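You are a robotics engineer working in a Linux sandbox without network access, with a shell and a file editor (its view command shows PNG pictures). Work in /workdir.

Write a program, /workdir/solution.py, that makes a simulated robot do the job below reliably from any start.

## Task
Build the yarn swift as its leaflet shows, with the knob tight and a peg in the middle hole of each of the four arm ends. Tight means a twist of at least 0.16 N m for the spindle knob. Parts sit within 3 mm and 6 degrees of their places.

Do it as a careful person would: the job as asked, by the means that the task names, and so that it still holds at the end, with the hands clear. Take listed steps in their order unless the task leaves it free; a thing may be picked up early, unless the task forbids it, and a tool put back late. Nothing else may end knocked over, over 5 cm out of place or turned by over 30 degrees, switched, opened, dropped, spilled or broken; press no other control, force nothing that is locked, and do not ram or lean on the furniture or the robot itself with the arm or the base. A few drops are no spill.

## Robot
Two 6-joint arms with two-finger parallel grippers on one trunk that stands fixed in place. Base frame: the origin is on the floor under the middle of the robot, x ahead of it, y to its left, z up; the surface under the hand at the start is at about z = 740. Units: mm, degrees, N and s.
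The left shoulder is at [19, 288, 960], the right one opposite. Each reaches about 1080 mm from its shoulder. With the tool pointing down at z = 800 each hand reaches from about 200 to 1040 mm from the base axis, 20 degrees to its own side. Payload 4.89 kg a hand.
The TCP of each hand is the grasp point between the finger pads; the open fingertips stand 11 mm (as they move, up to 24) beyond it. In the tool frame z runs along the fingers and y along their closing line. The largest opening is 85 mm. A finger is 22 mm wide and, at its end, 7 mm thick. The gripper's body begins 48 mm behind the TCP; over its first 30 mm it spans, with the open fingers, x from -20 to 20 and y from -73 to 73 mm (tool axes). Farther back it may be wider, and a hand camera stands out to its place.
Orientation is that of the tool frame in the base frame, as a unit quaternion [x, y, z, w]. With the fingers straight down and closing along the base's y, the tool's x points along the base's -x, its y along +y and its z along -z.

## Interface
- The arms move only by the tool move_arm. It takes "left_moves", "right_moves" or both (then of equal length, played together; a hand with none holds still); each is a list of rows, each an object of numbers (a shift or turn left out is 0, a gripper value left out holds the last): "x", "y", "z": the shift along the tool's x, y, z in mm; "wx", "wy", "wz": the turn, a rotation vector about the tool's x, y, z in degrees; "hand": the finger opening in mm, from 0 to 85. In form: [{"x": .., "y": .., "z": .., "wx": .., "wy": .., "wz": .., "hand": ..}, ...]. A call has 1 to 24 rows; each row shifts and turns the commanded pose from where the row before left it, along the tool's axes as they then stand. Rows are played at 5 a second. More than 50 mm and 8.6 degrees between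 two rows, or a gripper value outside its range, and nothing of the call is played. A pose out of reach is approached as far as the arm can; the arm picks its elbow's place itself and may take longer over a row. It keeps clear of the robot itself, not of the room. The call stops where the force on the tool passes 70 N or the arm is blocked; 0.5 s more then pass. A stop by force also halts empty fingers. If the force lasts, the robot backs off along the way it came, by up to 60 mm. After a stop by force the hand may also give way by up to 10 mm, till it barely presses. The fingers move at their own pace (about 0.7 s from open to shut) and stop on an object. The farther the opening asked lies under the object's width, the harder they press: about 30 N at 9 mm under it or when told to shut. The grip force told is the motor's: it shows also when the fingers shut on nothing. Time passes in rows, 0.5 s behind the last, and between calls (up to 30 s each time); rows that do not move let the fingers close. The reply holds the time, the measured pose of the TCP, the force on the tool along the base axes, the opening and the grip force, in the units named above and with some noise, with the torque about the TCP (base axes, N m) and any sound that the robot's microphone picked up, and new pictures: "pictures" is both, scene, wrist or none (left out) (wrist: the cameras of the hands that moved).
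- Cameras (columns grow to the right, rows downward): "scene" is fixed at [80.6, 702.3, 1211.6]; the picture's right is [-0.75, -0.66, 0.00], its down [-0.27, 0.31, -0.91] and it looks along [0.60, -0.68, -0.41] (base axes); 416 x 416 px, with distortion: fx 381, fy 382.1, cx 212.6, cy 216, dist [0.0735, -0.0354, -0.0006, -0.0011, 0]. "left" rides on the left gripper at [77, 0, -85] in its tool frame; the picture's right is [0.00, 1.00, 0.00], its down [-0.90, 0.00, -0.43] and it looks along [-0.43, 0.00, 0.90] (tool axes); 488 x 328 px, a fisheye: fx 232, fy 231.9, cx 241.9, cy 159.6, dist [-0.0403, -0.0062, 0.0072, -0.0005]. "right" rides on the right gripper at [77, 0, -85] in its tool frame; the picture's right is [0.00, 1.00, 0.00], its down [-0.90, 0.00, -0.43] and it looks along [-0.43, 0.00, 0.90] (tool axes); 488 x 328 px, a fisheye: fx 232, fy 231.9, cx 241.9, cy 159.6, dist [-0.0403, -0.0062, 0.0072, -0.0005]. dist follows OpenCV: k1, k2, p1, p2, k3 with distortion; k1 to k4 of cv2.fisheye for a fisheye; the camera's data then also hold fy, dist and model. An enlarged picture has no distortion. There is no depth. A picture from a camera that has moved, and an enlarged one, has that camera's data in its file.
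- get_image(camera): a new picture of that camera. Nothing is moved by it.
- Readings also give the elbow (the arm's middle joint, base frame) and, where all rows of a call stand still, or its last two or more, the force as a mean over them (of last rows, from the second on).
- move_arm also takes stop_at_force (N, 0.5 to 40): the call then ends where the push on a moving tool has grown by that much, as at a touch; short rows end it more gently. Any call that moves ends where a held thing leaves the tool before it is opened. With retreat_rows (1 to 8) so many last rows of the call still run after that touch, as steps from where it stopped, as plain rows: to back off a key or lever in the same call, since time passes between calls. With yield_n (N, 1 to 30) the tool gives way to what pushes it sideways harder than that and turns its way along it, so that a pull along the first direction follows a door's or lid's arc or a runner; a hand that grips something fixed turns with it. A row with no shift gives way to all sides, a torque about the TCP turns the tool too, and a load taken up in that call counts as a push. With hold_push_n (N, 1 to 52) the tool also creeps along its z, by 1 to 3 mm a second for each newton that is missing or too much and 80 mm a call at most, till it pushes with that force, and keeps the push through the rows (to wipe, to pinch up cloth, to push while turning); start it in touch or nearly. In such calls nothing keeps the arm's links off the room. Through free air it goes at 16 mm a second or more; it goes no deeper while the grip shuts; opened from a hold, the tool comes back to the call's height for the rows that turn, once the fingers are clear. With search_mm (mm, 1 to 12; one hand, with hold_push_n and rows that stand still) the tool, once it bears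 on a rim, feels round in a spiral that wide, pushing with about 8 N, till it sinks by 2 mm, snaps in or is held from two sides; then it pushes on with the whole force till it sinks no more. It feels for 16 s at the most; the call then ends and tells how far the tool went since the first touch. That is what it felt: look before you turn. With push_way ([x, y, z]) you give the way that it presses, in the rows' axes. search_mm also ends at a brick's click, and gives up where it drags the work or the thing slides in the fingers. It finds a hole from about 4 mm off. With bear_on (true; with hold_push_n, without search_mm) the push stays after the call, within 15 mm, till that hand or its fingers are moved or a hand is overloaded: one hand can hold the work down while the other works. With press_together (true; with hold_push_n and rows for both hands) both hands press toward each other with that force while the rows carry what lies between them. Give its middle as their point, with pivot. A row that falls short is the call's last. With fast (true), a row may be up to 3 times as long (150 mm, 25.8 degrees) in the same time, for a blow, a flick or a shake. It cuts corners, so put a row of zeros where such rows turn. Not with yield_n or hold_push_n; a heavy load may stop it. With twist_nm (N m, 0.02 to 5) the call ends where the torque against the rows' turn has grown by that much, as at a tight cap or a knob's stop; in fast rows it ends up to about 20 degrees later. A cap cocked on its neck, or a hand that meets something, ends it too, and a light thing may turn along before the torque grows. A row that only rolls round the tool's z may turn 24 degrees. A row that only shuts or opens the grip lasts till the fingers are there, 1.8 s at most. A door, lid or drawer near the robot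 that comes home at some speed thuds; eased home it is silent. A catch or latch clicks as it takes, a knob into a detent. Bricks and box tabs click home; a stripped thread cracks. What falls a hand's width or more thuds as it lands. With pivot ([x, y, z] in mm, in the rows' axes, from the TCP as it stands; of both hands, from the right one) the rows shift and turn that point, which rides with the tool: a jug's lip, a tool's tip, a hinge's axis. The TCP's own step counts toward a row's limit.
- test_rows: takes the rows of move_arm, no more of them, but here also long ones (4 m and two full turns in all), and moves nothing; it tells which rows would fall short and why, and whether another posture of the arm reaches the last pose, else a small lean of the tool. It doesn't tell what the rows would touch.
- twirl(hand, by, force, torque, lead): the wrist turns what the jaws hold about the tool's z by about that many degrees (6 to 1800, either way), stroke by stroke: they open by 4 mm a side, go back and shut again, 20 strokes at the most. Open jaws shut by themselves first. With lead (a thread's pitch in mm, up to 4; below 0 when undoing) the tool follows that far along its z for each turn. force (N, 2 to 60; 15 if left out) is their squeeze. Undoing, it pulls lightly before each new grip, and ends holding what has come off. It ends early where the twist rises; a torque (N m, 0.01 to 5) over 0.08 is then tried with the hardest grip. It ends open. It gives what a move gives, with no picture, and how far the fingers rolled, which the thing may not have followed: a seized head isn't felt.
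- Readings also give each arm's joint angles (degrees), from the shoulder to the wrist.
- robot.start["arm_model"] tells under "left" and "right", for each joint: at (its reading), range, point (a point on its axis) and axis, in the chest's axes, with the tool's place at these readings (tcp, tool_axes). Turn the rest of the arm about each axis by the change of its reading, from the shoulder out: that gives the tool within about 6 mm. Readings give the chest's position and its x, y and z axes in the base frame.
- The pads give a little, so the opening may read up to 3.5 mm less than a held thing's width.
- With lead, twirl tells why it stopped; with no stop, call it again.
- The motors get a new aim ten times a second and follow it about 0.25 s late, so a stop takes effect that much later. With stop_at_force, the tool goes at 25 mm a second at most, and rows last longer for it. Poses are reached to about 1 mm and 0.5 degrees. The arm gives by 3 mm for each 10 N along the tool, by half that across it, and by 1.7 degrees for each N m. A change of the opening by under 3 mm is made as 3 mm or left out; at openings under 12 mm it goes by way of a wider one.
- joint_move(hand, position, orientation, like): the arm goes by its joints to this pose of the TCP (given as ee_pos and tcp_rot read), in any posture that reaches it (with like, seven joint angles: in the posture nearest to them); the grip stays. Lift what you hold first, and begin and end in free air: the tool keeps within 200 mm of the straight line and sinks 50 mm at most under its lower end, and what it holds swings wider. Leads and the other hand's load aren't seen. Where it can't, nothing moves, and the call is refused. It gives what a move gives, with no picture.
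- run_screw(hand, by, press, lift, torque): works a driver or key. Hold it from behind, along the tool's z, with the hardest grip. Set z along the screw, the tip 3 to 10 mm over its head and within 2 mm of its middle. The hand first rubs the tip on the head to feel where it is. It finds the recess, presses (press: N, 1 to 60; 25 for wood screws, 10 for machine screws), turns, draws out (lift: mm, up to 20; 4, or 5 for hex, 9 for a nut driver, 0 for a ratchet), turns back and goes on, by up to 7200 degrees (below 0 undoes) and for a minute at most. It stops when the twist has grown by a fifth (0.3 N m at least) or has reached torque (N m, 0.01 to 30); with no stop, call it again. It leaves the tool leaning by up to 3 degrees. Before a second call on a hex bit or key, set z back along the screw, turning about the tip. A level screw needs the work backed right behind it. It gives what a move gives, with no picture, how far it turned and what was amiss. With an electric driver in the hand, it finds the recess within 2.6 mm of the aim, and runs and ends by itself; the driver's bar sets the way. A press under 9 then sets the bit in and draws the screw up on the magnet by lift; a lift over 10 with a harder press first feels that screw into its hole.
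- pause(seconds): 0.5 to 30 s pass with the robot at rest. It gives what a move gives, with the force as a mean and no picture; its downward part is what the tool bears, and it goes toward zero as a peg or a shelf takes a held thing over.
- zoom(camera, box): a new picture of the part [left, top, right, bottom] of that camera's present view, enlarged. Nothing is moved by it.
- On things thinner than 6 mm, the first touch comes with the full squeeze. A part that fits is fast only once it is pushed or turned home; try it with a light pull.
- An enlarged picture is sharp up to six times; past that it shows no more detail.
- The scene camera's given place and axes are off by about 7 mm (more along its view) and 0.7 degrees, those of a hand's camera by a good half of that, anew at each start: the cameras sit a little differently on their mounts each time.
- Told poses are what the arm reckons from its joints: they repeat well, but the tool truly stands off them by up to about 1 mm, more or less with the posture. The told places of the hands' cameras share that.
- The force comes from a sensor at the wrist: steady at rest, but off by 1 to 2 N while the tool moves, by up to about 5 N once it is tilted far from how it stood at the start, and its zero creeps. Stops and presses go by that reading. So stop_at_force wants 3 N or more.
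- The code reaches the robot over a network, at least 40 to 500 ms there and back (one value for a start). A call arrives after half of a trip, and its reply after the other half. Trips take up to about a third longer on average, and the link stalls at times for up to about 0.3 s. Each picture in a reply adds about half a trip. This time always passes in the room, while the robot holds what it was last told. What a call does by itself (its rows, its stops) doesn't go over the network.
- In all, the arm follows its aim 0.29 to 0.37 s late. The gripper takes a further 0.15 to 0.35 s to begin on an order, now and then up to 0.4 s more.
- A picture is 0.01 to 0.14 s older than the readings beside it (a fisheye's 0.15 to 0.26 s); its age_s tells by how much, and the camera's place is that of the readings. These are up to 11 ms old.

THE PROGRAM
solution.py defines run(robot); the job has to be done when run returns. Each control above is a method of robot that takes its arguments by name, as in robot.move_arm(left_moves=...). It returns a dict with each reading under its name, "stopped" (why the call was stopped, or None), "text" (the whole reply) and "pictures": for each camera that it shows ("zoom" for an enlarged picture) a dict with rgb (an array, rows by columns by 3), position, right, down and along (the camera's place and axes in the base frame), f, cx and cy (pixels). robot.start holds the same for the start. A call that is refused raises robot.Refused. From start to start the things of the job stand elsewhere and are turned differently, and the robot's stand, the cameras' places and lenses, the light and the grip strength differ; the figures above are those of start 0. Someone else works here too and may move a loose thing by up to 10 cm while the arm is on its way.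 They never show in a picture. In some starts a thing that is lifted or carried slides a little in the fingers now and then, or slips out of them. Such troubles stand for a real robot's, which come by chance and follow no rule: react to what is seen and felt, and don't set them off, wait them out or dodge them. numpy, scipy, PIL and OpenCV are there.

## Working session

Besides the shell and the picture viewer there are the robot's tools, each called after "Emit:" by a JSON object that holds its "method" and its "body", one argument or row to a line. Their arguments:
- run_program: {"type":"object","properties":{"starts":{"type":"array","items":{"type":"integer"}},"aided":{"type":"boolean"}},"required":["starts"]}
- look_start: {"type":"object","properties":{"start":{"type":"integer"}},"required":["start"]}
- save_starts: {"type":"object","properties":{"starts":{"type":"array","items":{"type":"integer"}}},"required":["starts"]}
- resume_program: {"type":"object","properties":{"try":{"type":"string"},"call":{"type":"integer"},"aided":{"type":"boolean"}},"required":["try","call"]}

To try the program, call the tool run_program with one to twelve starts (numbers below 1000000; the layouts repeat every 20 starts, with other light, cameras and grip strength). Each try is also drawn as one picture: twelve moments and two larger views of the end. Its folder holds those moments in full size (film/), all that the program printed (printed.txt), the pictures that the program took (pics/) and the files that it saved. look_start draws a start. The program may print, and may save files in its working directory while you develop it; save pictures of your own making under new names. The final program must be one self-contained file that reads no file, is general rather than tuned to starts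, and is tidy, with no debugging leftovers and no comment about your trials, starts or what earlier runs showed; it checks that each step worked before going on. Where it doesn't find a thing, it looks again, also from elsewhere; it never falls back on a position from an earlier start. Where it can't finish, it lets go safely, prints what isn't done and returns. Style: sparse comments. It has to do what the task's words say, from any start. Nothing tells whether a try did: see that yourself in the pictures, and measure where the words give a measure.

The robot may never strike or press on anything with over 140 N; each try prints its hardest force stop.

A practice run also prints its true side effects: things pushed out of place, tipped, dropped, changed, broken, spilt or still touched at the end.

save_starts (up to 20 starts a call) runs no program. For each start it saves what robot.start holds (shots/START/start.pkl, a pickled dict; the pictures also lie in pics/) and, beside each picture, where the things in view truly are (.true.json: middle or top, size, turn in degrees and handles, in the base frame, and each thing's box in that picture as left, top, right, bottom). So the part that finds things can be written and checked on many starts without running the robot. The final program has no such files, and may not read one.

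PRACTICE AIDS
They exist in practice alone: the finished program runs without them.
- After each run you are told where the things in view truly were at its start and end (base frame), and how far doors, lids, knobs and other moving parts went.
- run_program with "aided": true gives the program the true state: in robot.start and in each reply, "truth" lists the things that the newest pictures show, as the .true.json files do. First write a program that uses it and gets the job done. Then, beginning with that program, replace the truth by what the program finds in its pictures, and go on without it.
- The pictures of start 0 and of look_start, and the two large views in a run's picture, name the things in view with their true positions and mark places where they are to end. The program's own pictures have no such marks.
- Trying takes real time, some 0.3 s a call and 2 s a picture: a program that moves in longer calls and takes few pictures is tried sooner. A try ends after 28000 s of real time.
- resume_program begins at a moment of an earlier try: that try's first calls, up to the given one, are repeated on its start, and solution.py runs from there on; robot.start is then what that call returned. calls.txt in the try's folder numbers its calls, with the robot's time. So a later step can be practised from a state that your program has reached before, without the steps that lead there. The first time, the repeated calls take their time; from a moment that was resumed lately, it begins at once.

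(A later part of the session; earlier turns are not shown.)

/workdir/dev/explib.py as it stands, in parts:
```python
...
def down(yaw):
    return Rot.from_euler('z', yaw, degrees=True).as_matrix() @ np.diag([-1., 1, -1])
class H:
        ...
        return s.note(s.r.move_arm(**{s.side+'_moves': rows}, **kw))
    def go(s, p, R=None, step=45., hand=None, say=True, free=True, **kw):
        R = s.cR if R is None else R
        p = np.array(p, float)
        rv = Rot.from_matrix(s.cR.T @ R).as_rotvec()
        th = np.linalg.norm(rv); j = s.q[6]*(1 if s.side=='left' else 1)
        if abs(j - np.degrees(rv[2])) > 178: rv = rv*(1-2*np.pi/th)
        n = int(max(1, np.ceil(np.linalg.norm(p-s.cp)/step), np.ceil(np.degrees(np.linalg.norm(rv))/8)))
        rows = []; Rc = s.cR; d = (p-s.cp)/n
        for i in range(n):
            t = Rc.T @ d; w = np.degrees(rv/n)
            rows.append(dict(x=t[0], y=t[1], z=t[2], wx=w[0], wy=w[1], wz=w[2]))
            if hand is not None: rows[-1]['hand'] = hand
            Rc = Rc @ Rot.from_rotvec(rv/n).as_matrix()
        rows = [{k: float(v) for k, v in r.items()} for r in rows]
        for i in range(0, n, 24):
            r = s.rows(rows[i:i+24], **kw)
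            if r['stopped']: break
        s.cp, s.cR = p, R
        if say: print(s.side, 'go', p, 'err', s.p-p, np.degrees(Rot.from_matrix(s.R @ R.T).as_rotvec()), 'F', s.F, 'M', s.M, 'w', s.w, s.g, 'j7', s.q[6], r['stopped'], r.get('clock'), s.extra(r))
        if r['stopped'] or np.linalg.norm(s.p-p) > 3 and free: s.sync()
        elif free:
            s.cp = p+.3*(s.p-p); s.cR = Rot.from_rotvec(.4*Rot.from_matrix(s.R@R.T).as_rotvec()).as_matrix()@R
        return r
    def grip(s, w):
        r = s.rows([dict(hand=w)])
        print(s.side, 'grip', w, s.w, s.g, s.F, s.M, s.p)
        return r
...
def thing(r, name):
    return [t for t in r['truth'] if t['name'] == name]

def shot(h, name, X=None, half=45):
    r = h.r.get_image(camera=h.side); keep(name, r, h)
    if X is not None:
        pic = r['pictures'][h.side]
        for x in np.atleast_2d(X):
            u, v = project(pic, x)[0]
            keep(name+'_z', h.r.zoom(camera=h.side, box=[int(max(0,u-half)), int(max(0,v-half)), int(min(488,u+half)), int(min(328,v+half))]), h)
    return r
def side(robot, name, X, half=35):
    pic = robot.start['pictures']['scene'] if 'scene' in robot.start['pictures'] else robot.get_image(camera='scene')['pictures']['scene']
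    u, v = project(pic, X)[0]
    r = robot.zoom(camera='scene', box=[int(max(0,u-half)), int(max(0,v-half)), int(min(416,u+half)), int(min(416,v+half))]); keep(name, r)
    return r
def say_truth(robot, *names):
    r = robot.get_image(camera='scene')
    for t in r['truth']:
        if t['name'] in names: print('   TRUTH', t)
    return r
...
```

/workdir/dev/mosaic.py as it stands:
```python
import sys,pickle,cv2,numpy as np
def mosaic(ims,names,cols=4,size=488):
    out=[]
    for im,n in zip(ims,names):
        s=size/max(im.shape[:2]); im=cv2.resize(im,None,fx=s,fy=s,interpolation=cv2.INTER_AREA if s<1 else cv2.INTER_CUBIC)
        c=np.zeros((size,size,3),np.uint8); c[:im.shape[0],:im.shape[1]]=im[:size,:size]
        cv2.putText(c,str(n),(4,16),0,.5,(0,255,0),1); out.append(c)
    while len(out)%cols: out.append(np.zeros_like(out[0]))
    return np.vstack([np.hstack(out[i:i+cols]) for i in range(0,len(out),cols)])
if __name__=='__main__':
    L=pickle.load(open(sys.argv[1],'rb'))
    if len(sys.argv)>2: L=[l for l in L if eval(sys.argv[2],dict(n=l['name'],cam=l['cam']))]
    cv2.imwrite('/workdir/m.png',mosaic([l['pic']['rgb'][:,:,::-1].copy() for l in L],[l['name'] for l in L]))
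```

Emit:
{"method": "run_program", "body": {
  "starts": [0],
  "aided": true
}}

```text
start 0: the program ran to its end; ended at 185 s after 165 calls; force stops 0; side effects: none; picture: runs/006_start0/film.png
truly, at the start (base frame, mm): spindle foot middle [786.0, 3.0, 790.0], turned 80.0 degrees; cross foot middle [677.0, 273.0, 760.0], turned 92.0 degrees; bearing collar middle [597.0, 314.0, 766.0], turned 39.0 degrees; pale swift arm middle [526.0, 248.0, 759.0], turned -89.0 degrees; dark swift arm middle [595.0, -135.0, 759.0], turned -89.0 degrees; swift peg middle [691.0, -213.0, 810.0], turned -89.0 degrees; swift peg middle [692.0, -273.0, 810.0], turned -89.0 degrees; swift peg middle [751.0, -212.0, 810.0], turned -89.0 degrees; swift peg middle [752.0, -272.0, 810.0], turned -89.0 degrees; spindle knob middle [667.0, -95.0, 764.0], turned -16.0 degrees; swift board middle [665.0, 61.0, 753.0], turned -89.0 degrees
truly, at the end (base frame, mm): spindle foot middle [783.0, 14.0, 790.0], turned 81.0 degrees; cross foot middle [656.0, 225.0, 760.0], turned 92.0 degrees; bearing collar middle [783.0, 13.0, 775.0], turned 48.0 degrees; pale swift arm middle [783.0, 13.0, 799.0], turned 82.0 degrees; dark swift arm middle [676.0, -170.0, 793.0], turned -170.0 degrees; swift peg middle [691.0, -213.0, 810.0], turned -89.0 degrees; swift peg middle [693.0, -273.0, 810.0], turned -89.0 degrees; swift peg middle [751.0, -212.0, 810.0], turned -89.0 degrees; swift peg middle [753.0, -272.0, 810.0], turned -89.0 degrees; spindle knob middle [668.0, -95.0, 764.0], turned -16.0 degrees; swift board middle [665.0, 61.0, 753.0], turned -89.0 degrees; yellow baby jumper middle [972.0, -209.0, 769.0], its own corners (two of the hem, then the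 upper outer ends) [[931.0, -138.0, 746.0], [1038.0, -320.0, 749.0], [1023.0, -180.0, 748.0], [1015.0, -181.0, 745.0]], the middle of its top edge [1009.0, -152.0, 759.0], 21% lying open; finishing basket middle [975.0, -225.0, 780.0], turned -90.0 degrees
ight go [814.61   8.99 857.  ] err [-165.01 -193.89   24.1 ] [  -3.52   15.68 -160.49] F [ 0.5  0.3 -0.4] M [-0.05  0.11  0.03] w 30.1 29.8 j7 175.3 None 166.1 []
right go [814.61   8.99 852.  ] err [-165.71 -193.19   24.4 ] [  -3.52   15.68 -160.49] F [ 0.   0.2 -0.4] M [-0.04  0.03  0.02] w 30.1 29.8 j7 175.4 None 167.2 []
right go [814.61   8.99 847.  ] err [-166.31 -192.49   25.  ] [  -3.53   15.52 -160.51] F [ 0.5 -0.4 -0.2] M [0.04 0.08 0.01] w 30.1 29.8 j7 175.5 None 168.4 []
right go [814.61   8.99 842.  ] err [-165.71 -191.89   24.5 ] [  -3.52   15.68 -160.49] F [ 0.3 -0.3 -0.1] M [0.01 0.06 0.02] w 30.1 29.7 j7 175.5 None 169.6 []
right go [814.61   8.99 837.  ] err [-166.41 -191.19   24.5 ] [  -3.97   16.23 -160.54] F [ 0.1 -0.6  0.1] M [0.06 0.01 0.01] w 30.1 29.4 j7 175.4 None 170.7 []
right go [814.61   8.99 832.  ] err [-166.81 -190.09   25.  ] [  -3.16   16.17 -160.56] F [ 0.3 -1.   1.4] M [ 0.1  -0.32 -0.06] w 30.1 29.8 j7 175.6 None 171.9 []
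right go [814.61   8.99 827.  ] err [-167.11 -189.49   25.6 ] [  -3.16   16.17 -160.56] F [-0.4 -0.3  1.9] M [ 0.01 -0.32 -0.03] w 30.1 29.9 j7 175.6 None 173.0 []
right go [814.61   8.99 840.  ] err [-166.61 -191.29   24.4 ] [  -4.14   16.24 -160.54] F [-0.1 -0.1 -0.8] M [ 0.01  0.01 -0.01] w 30.1 30.0 j7 175.4 None 175.1 []
right go [814.61   8.99 836.  ] err [-166.61 -191.29   24.8 ] [  -3.97   16.23 -160.54] F [ 0.1 -0.4 -0.3] M [0.06 0.03 0.01] w 30.1 29.8 j7 175.4 None 176.2 []
right go [814.61   8.99 832.  ] err [-167.21 -190.89   24.4 ] [  -3.97   16.23 -160.54] F [ 0.1 -0.5 -0.3] M [0.05 0.02 0.01] w 30.1 29.8 j7 175.4 None 177.4 []
right go [814.61   8.99 828.  ] err [-168.01 -188.99   25.3 ] [  -3.68   15.71 -160.6 ] F [ 0.3 -0.4  0.4] M [ 0.06 -0.19 -0.04] w 30.1 29.8 j7 175.8 None 179.4 []
right go [814.61   8.99 824.  ] err [-168.11 -188.39   24.8 ] [  -3.83   15.86 -160.23] F [ 0.  -0.5  1.1] M [ 0.03 -0.24 -0.05] w 30.1 29.8 j7 175.4 None 180.6 []
right grip 42 42.5 0.2 [-0.1 -0.5  1.1] [ 0.07 -0.03  0.01] [ 646.7 -179.2  848.2]
right go [814.61   8.99 914.  ] err [-160.51 -204.29   23.2 ] [  -4.     15.91 -160.57] F [ 0.  -0.2  0.2] M [0.04 0.01 0.  ] w 42.5 0.0 j7 174.3 None 184.2 []
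   TRUTH {'name': 'spindle foot', 'centre': [783.0, 14.0, 790.0], 'size': [260.0, 40.0, 78.0], 'yaw': 81.0, 'tilt': 0, 'foot_top_z': [751.0, 829.0]}
   TRUTH {'name': 'dark swift arm', 'centre': [676.0, -170.0, 793.0], 'size': [400.0, 30.0, 16.0], 'yaw': -170.0, 'tilt': 11, 'foot_top_z': [747.0, 838.0]}
```

```bash
cd /workdir; R=$(ls -d runs/* | tail -1); cut -c1-200 $R/printed.txt | sed 's/ \+/ /g'; python3 dev/mosaic.py $R/log.pkl "cam=='zoom'"
```

```text
right go [ 506.1 -328.3 930. ] err [0. 0.7 0.4] [0. 0. 0.] F [ 0.1 0.2 -0.1] M [-0.03 0. 0.02] w 85.2 0.1 j7 -5.2 None 1.5 []
right go [792.25 38.45 930. ] err [-0.75 0.55 -0.1 ] [-0.09 -0.07 0.02] F [ 0.2 -0.3 0.1] M [0.05 0.01 0. ] w 53.9 0.2 j7 -56.9 None 4.4 []
right go [792.25 38.45 822. ] err [-0.25 0.45 0.5 ] [0.01 0.16 0.02] F [0.2 0. 0.6] M [ 0.01 0.02 -0.01] w 53.9 0.0 j7 -56.8 None 5.8 []
right go [792.25 38.45 777. ] err [-0.05 0.65 0.4 ] [0. 0. 0.02] F [-0.5 0. 0.5] M [ 0.01 -0.09 0. ] w 53.9 0.0 j7 -56.8 None 7.5 []
right grip 28 40.0 29.5 [-0.3 -0.2 1.7] [-0.24 0. -0.02] [792.1 39.1 777.7]
right go [792.25 38.45 792. ] err [-0.35 0.55 -0.3 ] [ 0.16 -0.01 0.02] F [ 0. 0.2 -1.7] M [ 0.04 -0.01 -0.01] w 40.0 29.9 j7 -56.9 None 10.5 []
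right go [792.25 38.45 885. ] err [-0.45 -0.05 0.9 ] [0. 0. 0.02] F [ 0.4 0.3 -0.4] M [-0.04 0.07 -0.01] w 27.9 0.0 j7 -56.9 stopped in row 3 (right hand): the held thing left the tool; the c
right go [750.46 65.46 800. ] err [ 0.14 -0.06 0.2 ] [0.11 0.04 0.18] F [ 0.2 -0.2 0.6] M [0.05 0.01 0.01] w 27.9 0.0 j7 -19.1 None 13.7 []
right go [750.46 65.46 780. ] err [ 2.34 -2.16 12. ] [-0.5 -1.2 -0.18] F [-2.5 -9.1 23. ] M [-0.39 -0.4 -0.07] w 30.4 5.0 j7 -18.8 None 15.0 []
right go [750.46 65.46 776. ] err [ 3.54 -3.16 14.4 ] [-1. -1.78 -0.44] F [ -1.5 -19.8 45.5] M [-0.98 -0.82 -0.19] w 33.5 12.2 j7 -18.4 None 19.2 []
right grip 54 59.2 8.2 [-10.6 -3.4 31.8] [-1.41 -1.53 -0.63] [748.5 68.3 783.3]
right go [750.46 65.46 900. ] err [ -0.26 1.84 -12.1 ] [0.35 1.26 0.03] F [ 0. -0.1 0.1] M [ 0.02 -0.01 0. ] w 54.2 0.0 j7 -19.2 None 26.3 []
right go [ 600. -330. 950.] err [ 0.4 -0.6 -0.2] [ 0. -0.23 0.11] F [0.4 0.4 0.1] M [-0.05 0.05 0. ] w 54.2 0.1 j7 -4.9 None 29.4 []
[783. 14. 0.] 81.0
left go [545.6 129.1 930. ] err [ 0. -0.4 0.4] [0. 0. 0.] F [0.2 0.1 0.9] M [-0.03 0.02 0.01] w 85.2 0.1 j7 17.3 None 30.8 []
left go [678.26 238.02 930. ] err [-0.46 0.58 -0.4 ] [-0.08 -0.08 -0.06] F [0.3 0.1 1.1] M [-0.01 0.04 0. ] w 54.2 0.0 j7 -83.7 None 34.2 []
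left go [678.26 238.02 822. ] err [-0.16 -0.32 -0.2 ] [-0.08 0.08 -0.06] F [-0.7 -0.2 1.5] M [ 0.03 -0.1 0.02] w 54.2 0.0 j7 -83.6 None 35.5 []
left go [678.26 238.02 777. ] err [-0.96 0.18 10.5 ] [-0.11 1.38 -0.06] F [-6.8 1.2 27.2] M [0.01 0.92 0.01] w 58.0 9.1 j7 -83.7 None 38.2 []
left grip 28 30.7 8.8 [-10.3 2. 37.4] [0.06 1.02 0.02] [676.6 237.8 792.4]
left go [678.26 238.02 792. ] err [-2.16 -0.32 0.9 ] [ 0.33 -0.16 -0.06] F [-13.3 2.1 30.4] M [0.04 0.95 0.01] w 30.7 9.3 j7 -83.4 None 41.6 []
left go [678.26 238.02 885. ] err [ -0.96 0.18 -10.9 ] [ 0.11 -1.54 0.03] F [-0.4 0.1 0.5] M [-0.01 -0.04 -0.01] w 27.9 0.0 j7 -83.5 None 43.0 []
left go [818.56 8.37 885. ] err [ 0.54 -0.07 -0.2 ] [-0.21 0.25 0.17] F [0.1 0.5 1.5] M [-0.08 0.01 0.01] w 27.9 0.0 j7 10.7 None 45.7 []
left go [818.56 8.37 865. ] err [0.74 0.33 0.1 ] [-0.22 0.13 0.17] F [ 0.7 -0.5 1.4] M [0.07 0.11 0.02] w 27.9 0.1 j7 10.6 None 46.7 []
left go [818.56 8.37 865. ] err [0.84 0.73 0.1 ] [-0.22 0.13 0.17] F [0.6 0.1 1.5] M [-0.02 0.1 0.01] w 27.9 0.0 j7 10.6 None 47.6 []
left go [818.56 8.37 857. ] err [-0.06 -0.07 0.1 ] [-0.22 0.13 0.17] F [-0.3 0. 1.4] M [-0.02 -0.04 0.01] w 27.9 0.0 j7 10.7 None 49.5 []
left go [818.56 8.37 852. ] err [ 0.14 -0.37 0.3 ] [-0.22 0.13 0.17] F [-0.3 -0.3 1.5] M [ 0.04 -0.05 0.01] w 27.9 0.0 j7 10.7 None 50.7 []
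left go [818.56 8.37 847. ] err [ 0.24 -0.07 -0.2 ] [-0.22 0.13 0.17] F [-0.6 -0.2 1.1] M [ 0.02 -0.1 0.01] w 27.9 0.1 j7 10.7 None 51.9 []
left go [818.56 8.37 842. ] err [ 0.34 -0.17 -0.1 ] [-0.22 0.13 0.17] F [-0.2 0.6 1.5] M [-0.09 -0.03 0.02] w 27.9 0.0 j7 10.7 None 53.0 []
left go [818.56 8.37 837. ] err [ 0.24 -0.07 0. ] [-0.22 0.13 0.17] F [-0.2 -0.8 0.7] M [ 0.11 -0.04 0.01] w 27.9 0.1 j7 10.7 None 54.1 []
left go [818.56 8.37 832. ] err [ 0.34 -0.17 -0.1 ] [-0.22 0.13 0.17] F [-0.3 -0.4 0.9] M [ 0.06 -0.05 0.01] w 27.9 0.0 j7 10.7 None 55.3 []
left go [818.56 8.37 827. ] err [ 0.24 -0.17 0.1 ] [-0.22 0.13 0.17] F [0.2 0. 1.5] M [-0.01 0.02 0.01] w 27.9 0.2 j7 10.7 None 56.5 []
left go [818.56 8.37 792. ] err [ 0.14 0.33 -0.1 ] [-0.22 0.13 0.17] F [0.1 0.1 0.7] M [-0.02 0.01 0.02] w 27.9 0.1 j7 10.6 None 60.0 []
left go [818.56 8.37 788. ] err [0.14 0.43 0.1 ] [-0.22 0.13 0.17] F [ 0.1 -0.4 1.1] M [0.07 0.02 0.02] w 27.9 0.0 j7 10.6 None 61.2 []
left go [818.56 8.37 784. ] err [0.14 0.43 0.1 ] [-0.22 0.13 0.17] F [-0.1 0. 1.1] M [ 0. -0.01 0.02] w 27.9 0.0 j7 10.6 None 62.3 []
left go [818.56 8.37 780. ] err [0.24 0.43 0. ] [-0.22 0.13 0.17] F [-0.9 0.5 1.5] M [-0.07 -0.13 0.01] w 27.9 0.0 j7 10.6 None 63.5 []
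left go [818.56 8.37 776. ] err [0.14 0.43 0. ] [-0.22 0.13 0.17] F [-0.4 0.1 0.9] M [-0.01 -0.06 0. ] w 27.9 0.0 j7 10.6 None 64.6 []
left grip 52 52.1 0.0 [0.4 0.8 0.7] [-0.11 0.06 0.02] [818.7 8.8 776. ]
left go [818.56 8.37 866. ] err [ 0.14 0.03 -0.4 ] [ 0.1 -0.24 0.17] F [-0.2 0.7 0.1] M [-0.11 -0.02 -0.03] w 52.1 0.1 j7 10.8 None 67.5 []
 TRUTH {'name': 'spindle foot', 'centre': [783.0, 14.0, 790.0], 'size': [260.0, 40.0, 78.0], 'yaw': 81.0, 'tilt': 0, 'foot_top_z': [751.0, 829.0]}
 TRUTH {'name': 'cross foot', 'centre': [656.0, 225.0, 760.0], 'size': [260.0, 40.0, 18.0], 'yaw': 92.0, 'tilt': 0, 'foot_top_z': [751.0, 769.0]}
left go [818.6 8.38 930. ] err [-0.1 0.12 -0.2 ] [ 0.06 -0.14 0.1 ] F [-0.6 -0.3 1. ] M [ 0.05 -0.08 -0.02] w 52.1 0.0 j7 10.8 None 69.3 []
left go [597. 314. 930.] err [0.4 0.4 1.2] [ 0.11 0.11 -0.23] F [-0.4 -0.3 0.4] M [ 0.05 -0.05 0. ] w 45.9 0.3 j7 -3.2 None 71.8 []
left go [597. 314. 827.] err [ 0.6 -0.3 0.7] [ 0.23 0.23 -0.23] F [0.3 0.4 1.1] M [-0.06 0.04 0. ] w 45.9 0.0 j7 -3.0 None 73.2 []
left go [597. 314. 782.] err [ 0.5 -0.4 0.9] [-0.11 0.11 0.23] F [-0.6 0. 0.6] M [-0.01 -0.09 0. ] w 45.9 0.0 j7 -2.8 None 75.0 []
left grip 20 31.6 29.7 [-0.2 -0.1 1. ] [-0.03 -0.05 0.01] [597.4 313.6 782.7]
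left go [597. 314. 797.] err [-0.6 0.2 -0.2] [-0.11 0.23 0.23] F [0. 0. 0.4] M [ 0. -0.01 -0.02] w 31.6 29.8 j7 -2.9 None 77.9 []
left go [597. 314. 885.] err [-0.6 0.1 -0.2] [-0.11 0. -0.34] F [-0.3 0.4 1.3] M [-0.05 -0.03 -0.02] w 31.6 29.9 j7 -3.4 None 79.1 []
left go [783. 14. 885.] err [0.2 0.1 0.4] [-0.11 -0.11 0.11] F [-0.4 0.4 0.9] M [-0.06 -0.04 -0.01] w 31.6 29.6 j7 20.1 None 81.5 []
left go [783. 14. 865.] err [ 0.4 -0.2 0.7] [-0.11 -0.11 0.23] F [ 0. -0.5 1.6] M [0.08 0. 0.01] w 31.6 29.8 j7 20.2 None 82.4 []
left go [783. 14. 865.] err [ 0. -0.3 -0.1] [ 0.23 0.23 -0.23] F [-0.3 -0.5 0.5] M [ 0.08 -0.04 0.01] w 31.6 30.2 j7 19.9 None 83.4 []
left go [783. 14. 857.] err [ 0.3 0.1 -0.2] [ 0.11 0.11 -0.23] F [0.4 0. 1.4] M [-0.02 0.05 0.01] w 31.6 29.7 j7 19.9 None 85.3 []
left go [783. 14. 852.] err [ 0.4 -0.2 -0.2] [ 0.11 0.11 -0.23] F [ 0.6 -0.4 0.8] M [0.05 0.09 0.01] w 31.6 29.9 j7 19.9 None 86.5 []
left go [783. 14. 847.] err [ 0.4 -0.2 1.3] [ 0.11 0.11 -0.23] F [-0.8 -0.2 2.6] M [0.06 0.01 0.01] w 31.6 30.3 j7 19.9 None 87.6 []
left go [783. 14. 842.] err [ 0.1 -0.2 6. ] [ 0.11 0.23 -0.23] F [-0.8 -0.1 1. ] M [ 0.02 -0.03 0.01] w 31.6 29.7 j7 19.9 stopped in row 2 (left hand): the force on the tool changed by as much as
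left grip 44 43.7 0.1 [-0.4 -0.3 0.3] [ 0.03 -0.05 0.01] [783.1 13.8 848. ]
left go [783.1 13.8 938. ] err [-0.2 0. 0.1] [-0. -0.11 -0. ] F [-0.2 -0.8 1.2] M [ 0.11 -0.02 -0.01] w 43.7 0.1 j7 19.9 None 91.5 []
 TRUTH {'name': 'spindle foot', 'centre': [783.0, 13.0, 790.0], 'size': [260.0, 40.0, 78.0], 'yaw': 81.0, 'tilt': 0, 'foot_top_z': [751.0, 829.0]}
 TRUTH {'name': 'bearing collar', 'centre': [783.0, 13.0, 775.0], 'size': [32.0, 32.0, 30.0], 'yaw': 48.0, 'tilt': 0, 'foot_top_z': [760.0, 790.0]}
left go [783.04 13.8 930. ] err [-0.24 0. 0.1 ] [0. 0.05 0. ] F [0.2 0.1 1.6] M [-0.01 0.02 0.01] w 43.7 0.0 j7 19.9 None 93.0 []
left go [526.56 216. 930. ] err [-0.96 -0.6 -1.2 ] [-0.16 -0.33 0.21] F [0.2 1. 1.3] M [-0.14 0.03 0. ] w 43.7 0.2 j7 -80.4 None 96.2 []
left go [526.56 216. 822. ] err [-0.16 -0. -0.9 ] [ 0. -0.16 0.3 ] F [0. 0. 1.] M [0. 0.01 0.03] w 43.7 0.1 j7 -80.3 None 97.5 []
left go [526.56 216. 777. ] err [-0.56 0.1 -0.5 ] [ 0. -0.16 -0.19] F [ 0.3 -0.1 0.5] M [0.01 0.04 0.02] w 43.7 0.0 j7 -80.9 None 99.1 []
left grip 18 30.1 30.0 [0. 0.1 1.2] [-0.01 0.03 0. ] [525.9 216.1 776.5]
left go [526.56 216. 792. ] err [-0.26 -0.4 -0.6 ] [-0.08 -0.08 -0.19] F [ 0.1 -0.4 -0.6] M [0.01 0.02 0. ] w 30.1 29.9 j7 -80.8 None 101.9 []
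left go [526.56 216. 885. ] err [-0.16 -0.3 -0.2 ] [0.24 0.08 0.3 ] F [-0.1 -0.2 0.4] M [-0.02 -0.02 -0.01] w 30.1 30.0 j7 -80.2 None 103.2 []
left go [788.01 45.61 885. ] err [ 0.39 -0.51 -0.4 ] [-0.07 0.09 -0.08] F [-0.4 -0.3 -0.6] M [ 0.06 -0.07 -0.01] w 30.1 29.9 j7 98.7 None 108.4 []
left go [788.01 45.61 865. ] err [-0.01 0.29 -0.4 ] [-0.09 -0.07 -0.24] F [ 0.2 0.2 -0.4] M [0. 0.02 0.01] w 30.1 29.7 j7 98.6 None 109.3 []
left go [788.01 45.61 865. ] err [-0.01 0.19 -0.6 ] [-0.16 0.01 -0.24] F [ 0.4 -0.3 -0.5] M [0.09 0.05 0.02] w 30.1 29.8 j7 98.6 None 110.3 []
left go [788.01 45.61 857. ] err [-0.11 0.09 -0.5 ] [0. 0. 0.24] F [0.7 0. 0. ] M [0.04 0.09 0.01] w 30.1 29.6 j7 99.1 None 112.3 []
left go [788.01 45.61 852. ] err [0.09 0.19 0. ] [-0.01 -0.16 0.24] F [ 0.6 0.4 -0.3] M [-0.01 0.09 0.01] w 30.1 30.6 j7 99.1 None 113.4 []
left go [788.01 45.61 847. ] err [ 0.29 0.09 -0.2 ] [0. 0. 0.24] F [ 0.5 0.1 -0.2] M [0.02 0.07 0.02] w 30.1 29.8 j7 99.1 None 114.6 []
left go [788.01 45.61 842. ] err [-0.01 0.09 -0.7 ] [-0.07 0.09 0.4 ] F [-0.2 -0.2 -0.3] M [ 0.03 -0.02 0.01] w 30.1 29.7 j7 99.1 None 115.8 []
left go [788.01 45.61 837. ] err [-0.01 0.09 -0.4 ] [-0.01 -0.16 0.33] F [ 1.2 -0.4 -1. ] M [0.07 0.18 0.01] w 30.1 29.3 j7 99.1 None 117.0 []
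left go [788.01 45.61 832. ] err [0.09 0.19 0.2 ] [-0.16 0.01 0.33] F [-0.1 -0.7 -0.6] M [0.13 0.05 0.01] w 30.1 30.3 j7 99.1 None 118.2 []
left go [788.01 45.61 827. ] err [0.09 0.19 0.1 ] [0. 0. 0.33] F [ 0.1 -0.1 -0.6] M [ 0.05 -0.01 0. ] w 30.1 29.8 j7 99.1 None 119.3 []
left go [788.01 45.61 840. ] err [ 0.19 0.49 -0.1 ] [0. 0. 0.33] F [ 0. -0.2 -1.1] M [ 0.05 -0.02 -0.01] w 30.1 29.0 j7 99.1 None 121.2 []
left go [788.01 45.61 836. ] err [-0.01 0.39 0.4 ] [-0.01 -0.16 0.33] F [-0.1 0. -0.2] M [ 0.01 -0.03 0.01] w 30.1 30.3 j7 99.1 None 122.4 []
left go [788.01 45.61 832. ] err [ 0.29 0.19 -0.3 ] [-0.16 0.01 0.33] F [ 0. 0.1 -0.3] M [0.02 0.06 0. ] w 30.1 29.8 j7 99.1 None 123.5 []
left go [788.01 45.61 828. ] err [0.29 0.19 0.1 ] [0. 0. 0.33] F [-0.1 -0.6 -0.2] M [ 0.1 -0.02 0.01] w 30.1 30.3 j7 99.1 None 124.7 []
left go [788.01 45.61 824. ] err [ 0.39 0.19 -0.3 ] [-0.16 0.01 0.33] F [ 1. -0.8 -0.7] M [0.11 0.13 0.02] w 30.1 29.7 j7 99.1 None 125.8 []
left grip 42 42.5 0.1 [ 0.6 -0.6 0.4] [0.08 0.09 0.01] [788.5 45.8 823.7]
left go [788.01 45.61 914. ] err [ 0.19 -0.31 -0.2 ] [-0.09 -0.07 0.33] F [ 0.1 -0.1 0.6] M [ 0.01 0.02 -0.01] w 42.5 0.0 j7 99.2 None 128.5 []
 TRUTH {'name': 'spindle foot', 'centre': [783.0, 14.0, 790.0], 'size': [260.0, 40.0, 78.0], 'yaw': 81.0, 'tilt': 0, 'foot_top_z': [751.0, 829.0]}
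 TRUTH {'name': 'pale swift arm', 'centre': [783.0, 14.0, 798.0], 'size': [400.0, 30.0, 16.0], 'yaw': 81.0, 'tilt': 0, 'foot_top_z': [790.0, 806.0]}
left go [550. 330. 950.] err [-0.6 -0.9 0.7] [ 0.11 -0.23 0.34] F [ 0.4 -0.1 0.7] M [0.03 0.06 0. ] w 42.5 0.0 j7 -4.8 None 131.8 []
right go [ 600.12 -330.18 930. ] err [ 0.88 -0.12 -0.2 ] [ 0.11 -0.14 0.07] F [0.3 0.2 0.4] M [-0.01 0.03 0.01] w 54.2 0.1 j7 -4.9 None 132.9 []
right go [ 595.56 -167. 930. ] err [-0.26 -0.2 -0.5 ] [-0.16 -0. 0.13] F [ 0.8 -0.2 0.2] M [0.05 0.1 0. ] w 44.3 0.1 j7 101.1 None 136.1 []
right go [ 595.56 -167. 822. ] err [0.54 0.4 0. ] [ 0.24 -0.08 0.13] F [ 0.2 -0.4 0.6] M [0.06 0.02 0.01] w 44.3 0.0 j7 101.0 None 137.4 []
right go [ 595.56 -167. 777. ] err [0.24 0.3 0.5 ] [ 0.24 -0.08 0.13] F [0.5 0. 0.9] M [0.01 0.07 0. ] w 44.3 0.1 j7 101.0 None 139.2 []
right grip 18 30.1 30.3 [ 0.4 -0.1 0.6] [0.05 0.03 0.01] [ 595.8 -166.7 777.5]
right go [ 595.56 -167. 792. ] err [-0.06 -0.1 0. ] [ 0.08 -0.08 0.13] F [ 0.1 -0.2 -1.6] M [ 0. 0.02 -0.01] w 30.1 30.0 j7 101.0 None 142.0 []
right go [ 595.56 -167. 885. ] err [-0.06 0.1 0.4 ] [-0.24 0.08 -0.35] F [ 0.3 -0.3 -1.1] M [0. 0.04 0. ] w 30.1 29.6 j7 101.6 None 143.3 []
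right go [814.61 8.99 885. ] err [-161.81 -132.99 -0.2 ] [ -0.26 0.65 -151.66] F [-0.2 0.3 -0.6] M [-0.05 0. -0.02] w 30.1 30.0 j7 175.3 None 147.1 []
right go [814.61 8.99 865. ] err [-161.91 -134.19 20.5 ] [ -0.26 0.65 -151.66] F [ 0.1 -0.1 -0.7] M [ 0. 0.06 -0.01] w 30.1 29.8 j7 175.2 None 149.0 []
right go [814.61 8.99 865. ] err [-161.41 -136.29 19.8 ] [ -0.7 1.16 -152.11] F [ 0.3 0.2 -0.7] M [-0.03 0.08 0. ] w 30.1 30.4 j7 175.4 None 150.9 []
right go [814.61 8.99 857. ] err [-165.01 -193.89 24.1 ] [ -3.52 15.68 -160.49] F [ 0.5 0.3 -0.4] M [-0.05 0.11 0.03] w 30.1 29.8 j7 175.3 None 166.1 []
right go [814.61 8.99 852. ] err [-165.71 -193.19 24.4 ] [ -3.52 15.68 -160.49] F [ 0. 0.2 -0.4] M [-0.04 0.03 0.02] w 30.1 29.8 j7 175.4 None 167.2 []
right go [814.61 8.99 847. ] err [-166.31 -192.49 25. ] [ -3.53 15.52 -160.51] F [ 0.5 -0.4 -0.2] M [0.04 0.08 0.01] w 30.1 29.8 j7 175.5 None 168.4 []
right go [814.61 8.99 842. ] err [-165.71 -191.89 24.5 ] [ -3.52 15.68 -160.49] F [ 0.3 -0.3 -0.1] M [0.01 0.06 0.02] w 30.1 29.7 j7 175.5 None 169.6 []
right go [814.61 8.99 837. ] err [-166.41 -191.19 24.5 ] [ -3.97 16.23 -160.54] F [ 0.1 -0.6 0.1] M [0.06 0.01 0.01] w 30.1 29.4 j7 175.4 None 170.7 []
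right go [814.61 8.99 832. ] err [-166.81 -190.09 25. ] [ -3.16 16.17 -160.56] F [ 0.3 -1. 1.4] M [ 0.1 -0.32 -0.06] w 30.1 29.8 j7 175.6 None 171.9 []
right go [814.61 8.99 827. ] err [-167.11 -189.49 25.6 ] [ -3.16 16.17 -160.56] F [-0.4 -0.3 1.9] M [ 0.01 -0.32 -0.03] w 30.1 29.9 j7 175.6 None 173.0 []
right go [814.61 8.99 840. ] err [-166.61 -191.29 24.4 ] [ -4.14 16.24 -160.54] F [-0.1 -0.1 -0.8] M [ 0.01 0.01 -0.01] w 30.1 30.0 j7 175.4 None 175.1 []
right go [814.61 8.99 836. ] err [-166.61 -191.29 24.8 ] [ -3.97 16.23 -160.54] F [ 0.1 -0.4 -0.3] M [0.06 0.03 0.01] w 30.1 29.8 j7 175.4 None 176.2 []
right go [814.61 8.99 832. ] err [-167.21 -190.89 24.4 ] [ -3.97 16.23 -160.54] F [ 0.1 -0.5 -0.3] M [0.05 0.02 0.01] w 30.1 29.8 j7 175.4 None 177.4 []
right go [814.61 8.99 828. ] err [-168.01 -188.99 25.3 ] [ -3.68 15.71 -160.6 ] F [ 0.3 -0.4 0.4] M [ 0.06 -0.19 -0.04] w 30.1 29.8 j7 175.8 None 179.4 []
right go [814.61 8.99 824. ] err [-168.11 -188.39 24.8 ] [ -3.83 15.86 -160.23] F [ 0. -0.5 1.1] M [ 0.03 -0.24 -0.05] w 30.1 29.8 j7 175.4 None 180.6 []
right grip 42 42.5 0.2 [-0.1 -0.5 1.1] [ 0.07 -0.03 0.01] [ 646.7 -179.2 848.2]
right go [814.61 8.99 914. ] err [-160.51 -204.29 23.2 ] [ -4. 15.91 -160.57] F [ 0. -0.2 0.2] M [0.04 0.01 0. ] w 42.5 0.0 j7 174.3 None 184.2 []
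 TRUTH {'name': 'spindle foot', 'centre': [783.0, 14.0, 790.0], 'size': [260.0, 40.0, 78.0], 'yaw': 81.0, 'tilt': 0, 'foot_top_z': [751.0, 829.0]}
 TRUTH {'name': 'dark swift arm', 'centre': [676.0, -170.0, 793.0], 'size': [400.0, 30.0, 16.0], 'yaw': -170.0, 'tilt': 11, 'foot_top_z': [747.0, 838.0]}
```

```bash
cd /workdir; R=runs/006_start0; grep -h "left the tool" $R/printed.txt | cut -c130-600;  grep -h "changed by" $R/printed.txt | cut -c130-600; python3 dev/mosaic.py $R/log.pkl "('held' in n and 'cross' not in n and n[:15] not in ('dark swift arm ',)) or n in ('dark swift arm held0','dark swift arm held0_z')"
```

```text
56.9 stopped in row 3 (right hand): the held thing left the tool; the commanded pose is now the measured one 11.9 ['stopped in row 3 (right hand): the held thing left the tool; the commanded pose is now the measured one']
opped in row 2 (left hand): the force on the tool changed by as much as was asked; the commanded pose now lies on the row's line, as far along as the tool got 88.9 ["stopped in row 2 (left hand): the force on the tool changed by as much as was asked; the commanded pose now lies on the row's line, as far along as the tool got"]
```

View /workdir/m.png

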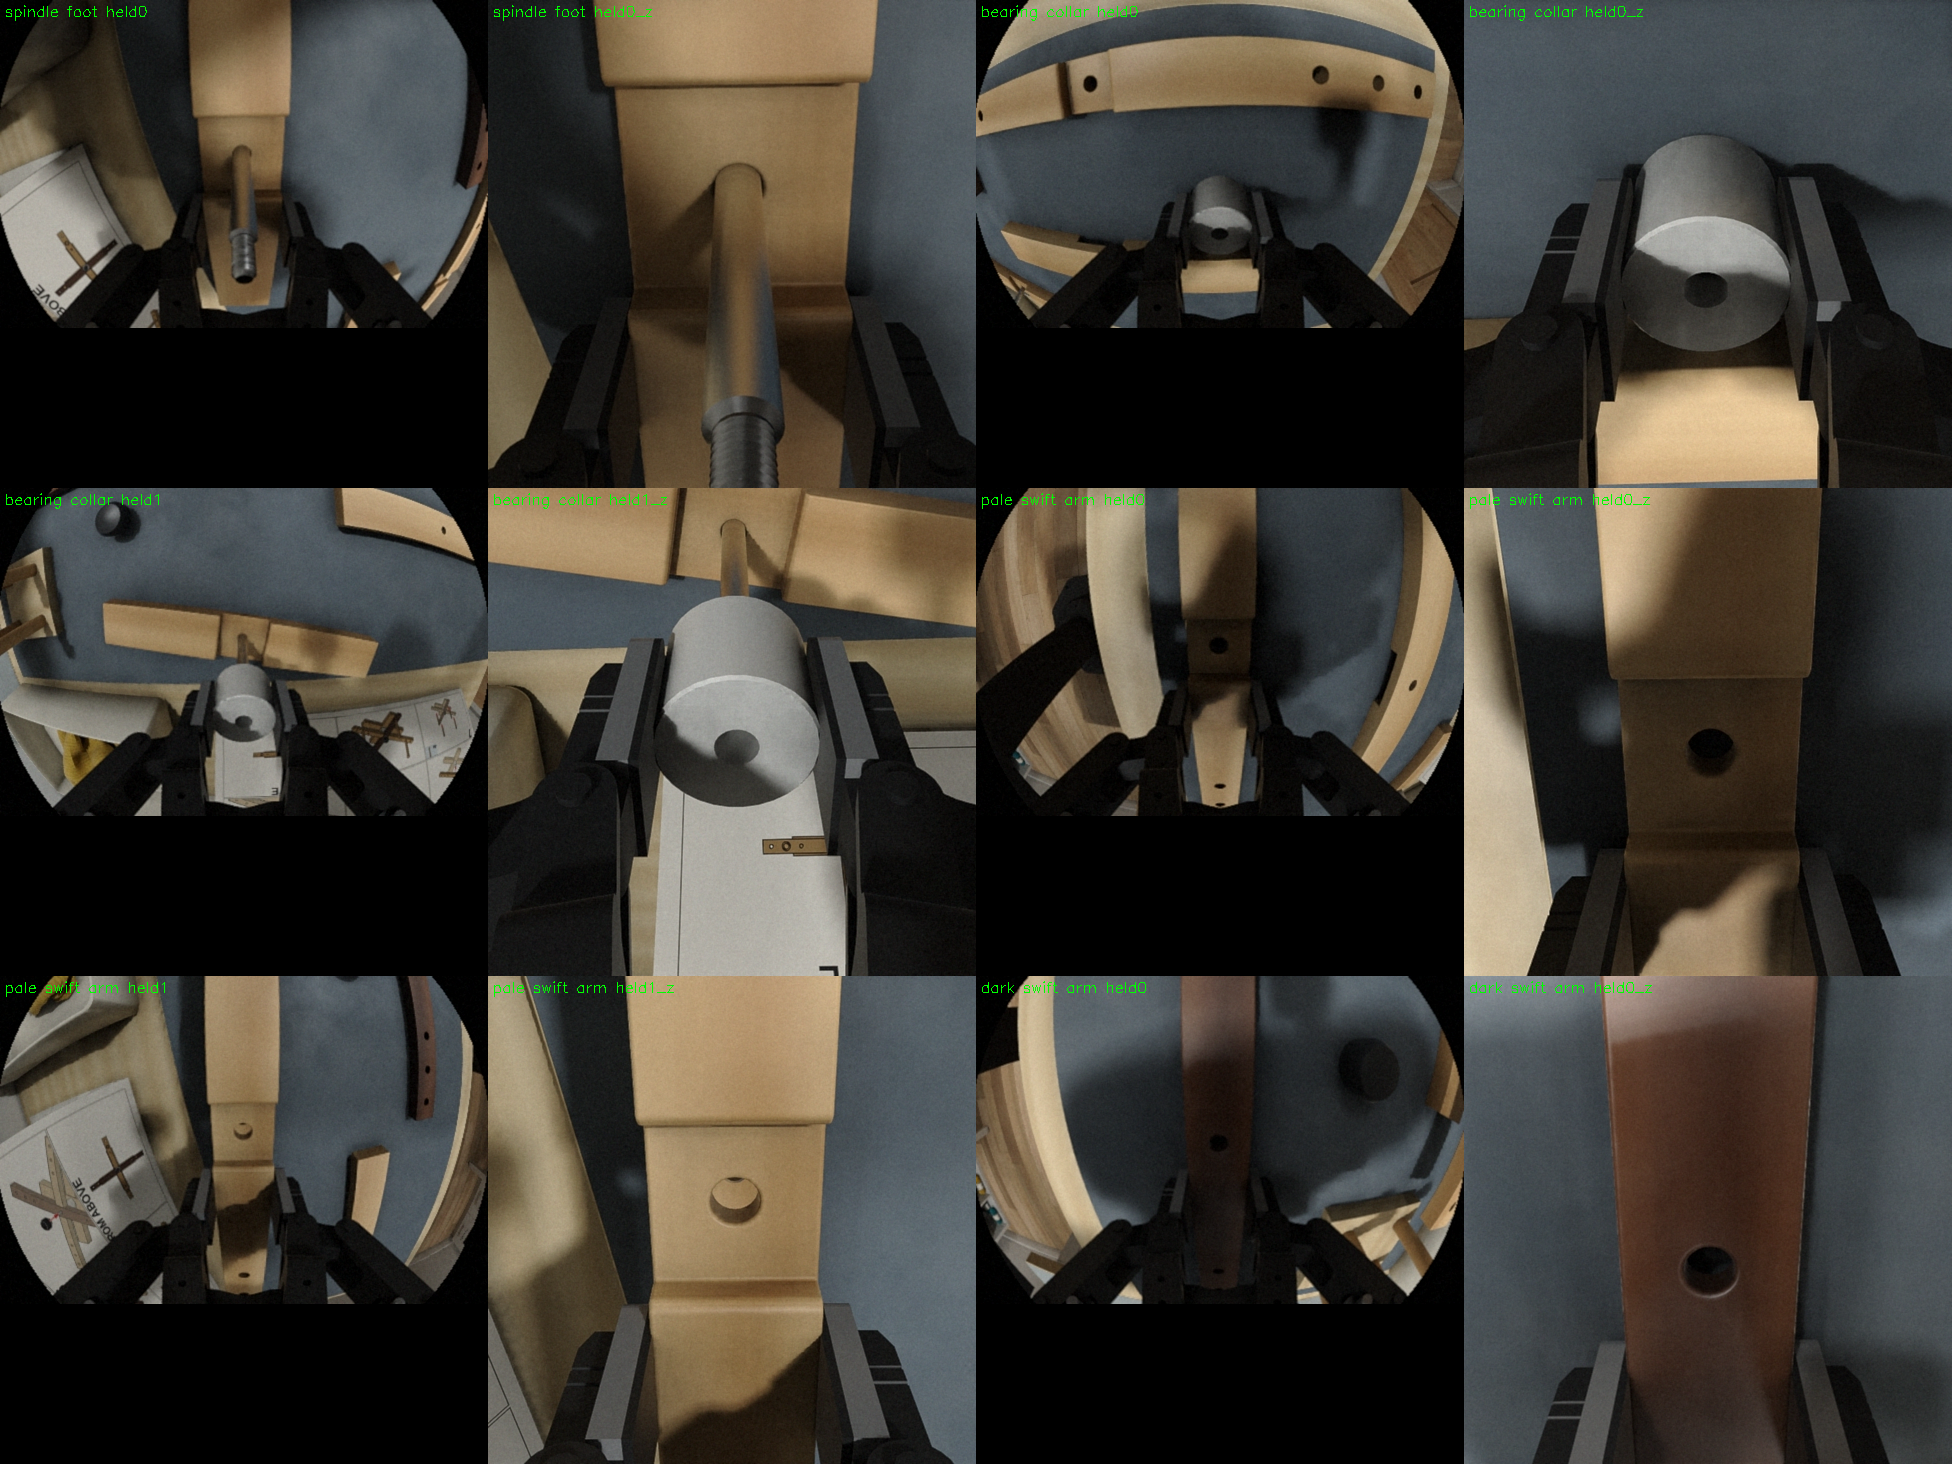

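```bash
cd /workdir; python3 - <<'E'
s=open('dev/explib.py').read()
s=s.replace("""        th = np.linalg.norm(rv); j = s.q[6]*(1 if s.side=='left' else 1)
        if abs(j - np.degrees(rv[2])) > 178: rv = rv*(1-2*np.pi/th)
""","""        th = np.linalg.norm(rv); sg = 1 if s.side=='left' else -1
        if abs(ik(s.side, p, s.cR)[1] - sg*np.degrees(rv[2])) > 180: rv = rv*(1-2*np.pi/th)
""")
s=s.replace("hand=None, say=True","hand=None, say=False")
s=s.replace("if say: print","if say or r['stopped'] or np.linalg.norm(s.p-p) > 2: print")
s+='''
def ik(side, p, R):
    sg = 1 if side == 'left' else -1
    w = np.array(p, float) - 242*R[:, 2] - [60, 420*sg, 960]
    a = np.arctan2(w[1], w[0]) + sg*np.arcsin(134/np.hypot(w[0], w[1]))
    out, n = np.array([np.cos(a), np.sin(a), 0]), np.array([-np.sin(a), np.cos(a), 0])
    d = np.cross(n, R[:, 2]); d /= -np.linalg.norm(d)
    e = w - 100*d
    return np.hypot(e@out, e[2]), sg*np.degrees(np.arctan2(-R[:, 1]@d, -R[:, 0]@d))
'''
open('dev/explib.py','w').write(s)
import sys; sys.path.insert(0,'dev')
from explib import *
print(ik('left',[678.26,238.02,777],down(-88)), ik('right',[792.25,38.45,777],down(80)), ik('left',[788,45.6,885],down(81)), ik('right',[595.56,-167,930],down(-89)))
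E
cat dev/explib.py > solution.py; cat >> solution.py <<'E'
def run(robot):
    L, Rr = H(robot,'left'), H(robot,'right')
    def TT(n, h=None):
        t = thing(robot.get_image(camera=h.side if h else 'scene'), n)[0]
        return np.array(t['centre']), t['yaw']
    def near(y, to=0): return (y-to+90)%180-90+to
    C = np.array([725., 40, 0]); Y = 45
    def pick(h, name, off, w, tcpz, yaw=None):
        for k in range(4):
            c, y = TT(name); R = down(near(y, 0) if yaw is None else yaw)
            g = c - off*R[:,0]; g[2] = tcpz
            h.go([*h.cp[:2], 930]); h.go([*g[:2], 930], R, hand=w+14); h.go(g+55*Z, R)
            if np.linalg.norm(TT(name, h)[0]-c) > 2: print('moved'); continue
            h.go(g, R, step=15); h.grip(w-12)
            if h.go([*g[:2], 885], R, step=20)['stopped']: continue
            return
    def put(h, name, off, w, yaw, z):
        C[:2] = TT('spindle foot', h)[0][:2]
        R = down(yaw); g = C - off*R[:,0]
        h.go(g+885*Z, R); h.go(g+865*Z, R); h.go(g+865*Z, R)
        say_truth(robot, name)
        for zz in list(np.arange(857, z, -6))+[z]:
            r = h.go(g+zz*Z, R, step=2, free=False, say=zz<z+14)
            if r['stopped'] or h.F[2] > 10: break
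        side(robot, name, C+800*Z)
        h.grip(w+12); h.go(h.cp+90*Z); say_truth(robot, name, 'spindle foot'); shot(h, name+' done', C+790*Z, 60)
    h = Rr
    pick(h, 'spindle foot', 36, 40, 777)
    R = down(Y); g = C-36*R[:,0]
    h.go(g+800*Z, R); h.go(g+780*Z, R, step=10); h.go(g+776*Z, R, step=1, free=False); h.grip(54); h.go(g+900*Z); shot(h, 'spindle placed', C+790*Z, 60)
    h.go([600,-330,950], down(0))
    c, Y = TT('spindle foot'); C[:2] = c[:2]; Y = near(Y, 45); print(C, Y)
    h = L
    pick(h, 'cross foot', 36, 40, 777); put(h, 'cross foot', 36, 40, Y-90, 776)
    pick(h, 'bearing collar', 0, 32, 782, 0); put(h, 'bearing collar', 0, 32, 0, 799)
    pick(h, 'pale swift arm', 32, 30, 777); put(h, 'pale swift arm', 32, 30, Y, 824)
    h.go([550,330,950], down(0))
    h = Rr
    pick(h, 'dark swift arm', 32, 30, 777); put(h, 'dark swift arm', 32, 30, Y-90, 824)
    pick(h, 'spindle knob', 0, 32, 781, 0)
    C[:2] = TT('spindle foot', h)[0][:2]
    h.go(C+885*Z, down(0)); h.go(C+868*Z, down(0)); h.go(C+868*Z, down(0)); shot(h, 'knob held', h.p-10*Z, 70); side(robot, 'knob', C+830*Z, 30)
    say_truth(robot, 'spindle knob', 'spindle foot')
E
```

```text
(np.float64(533.672964131653), np.float64(-83.59896810211089)) (np.float64(755.7761126666334), np.float64(-56.87292355667866)) (np.float64(727.0310468410294), np.float64(98.79510916788492)) (np.float64(521.9486919847521), np.float64(101.21083596251705))
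```

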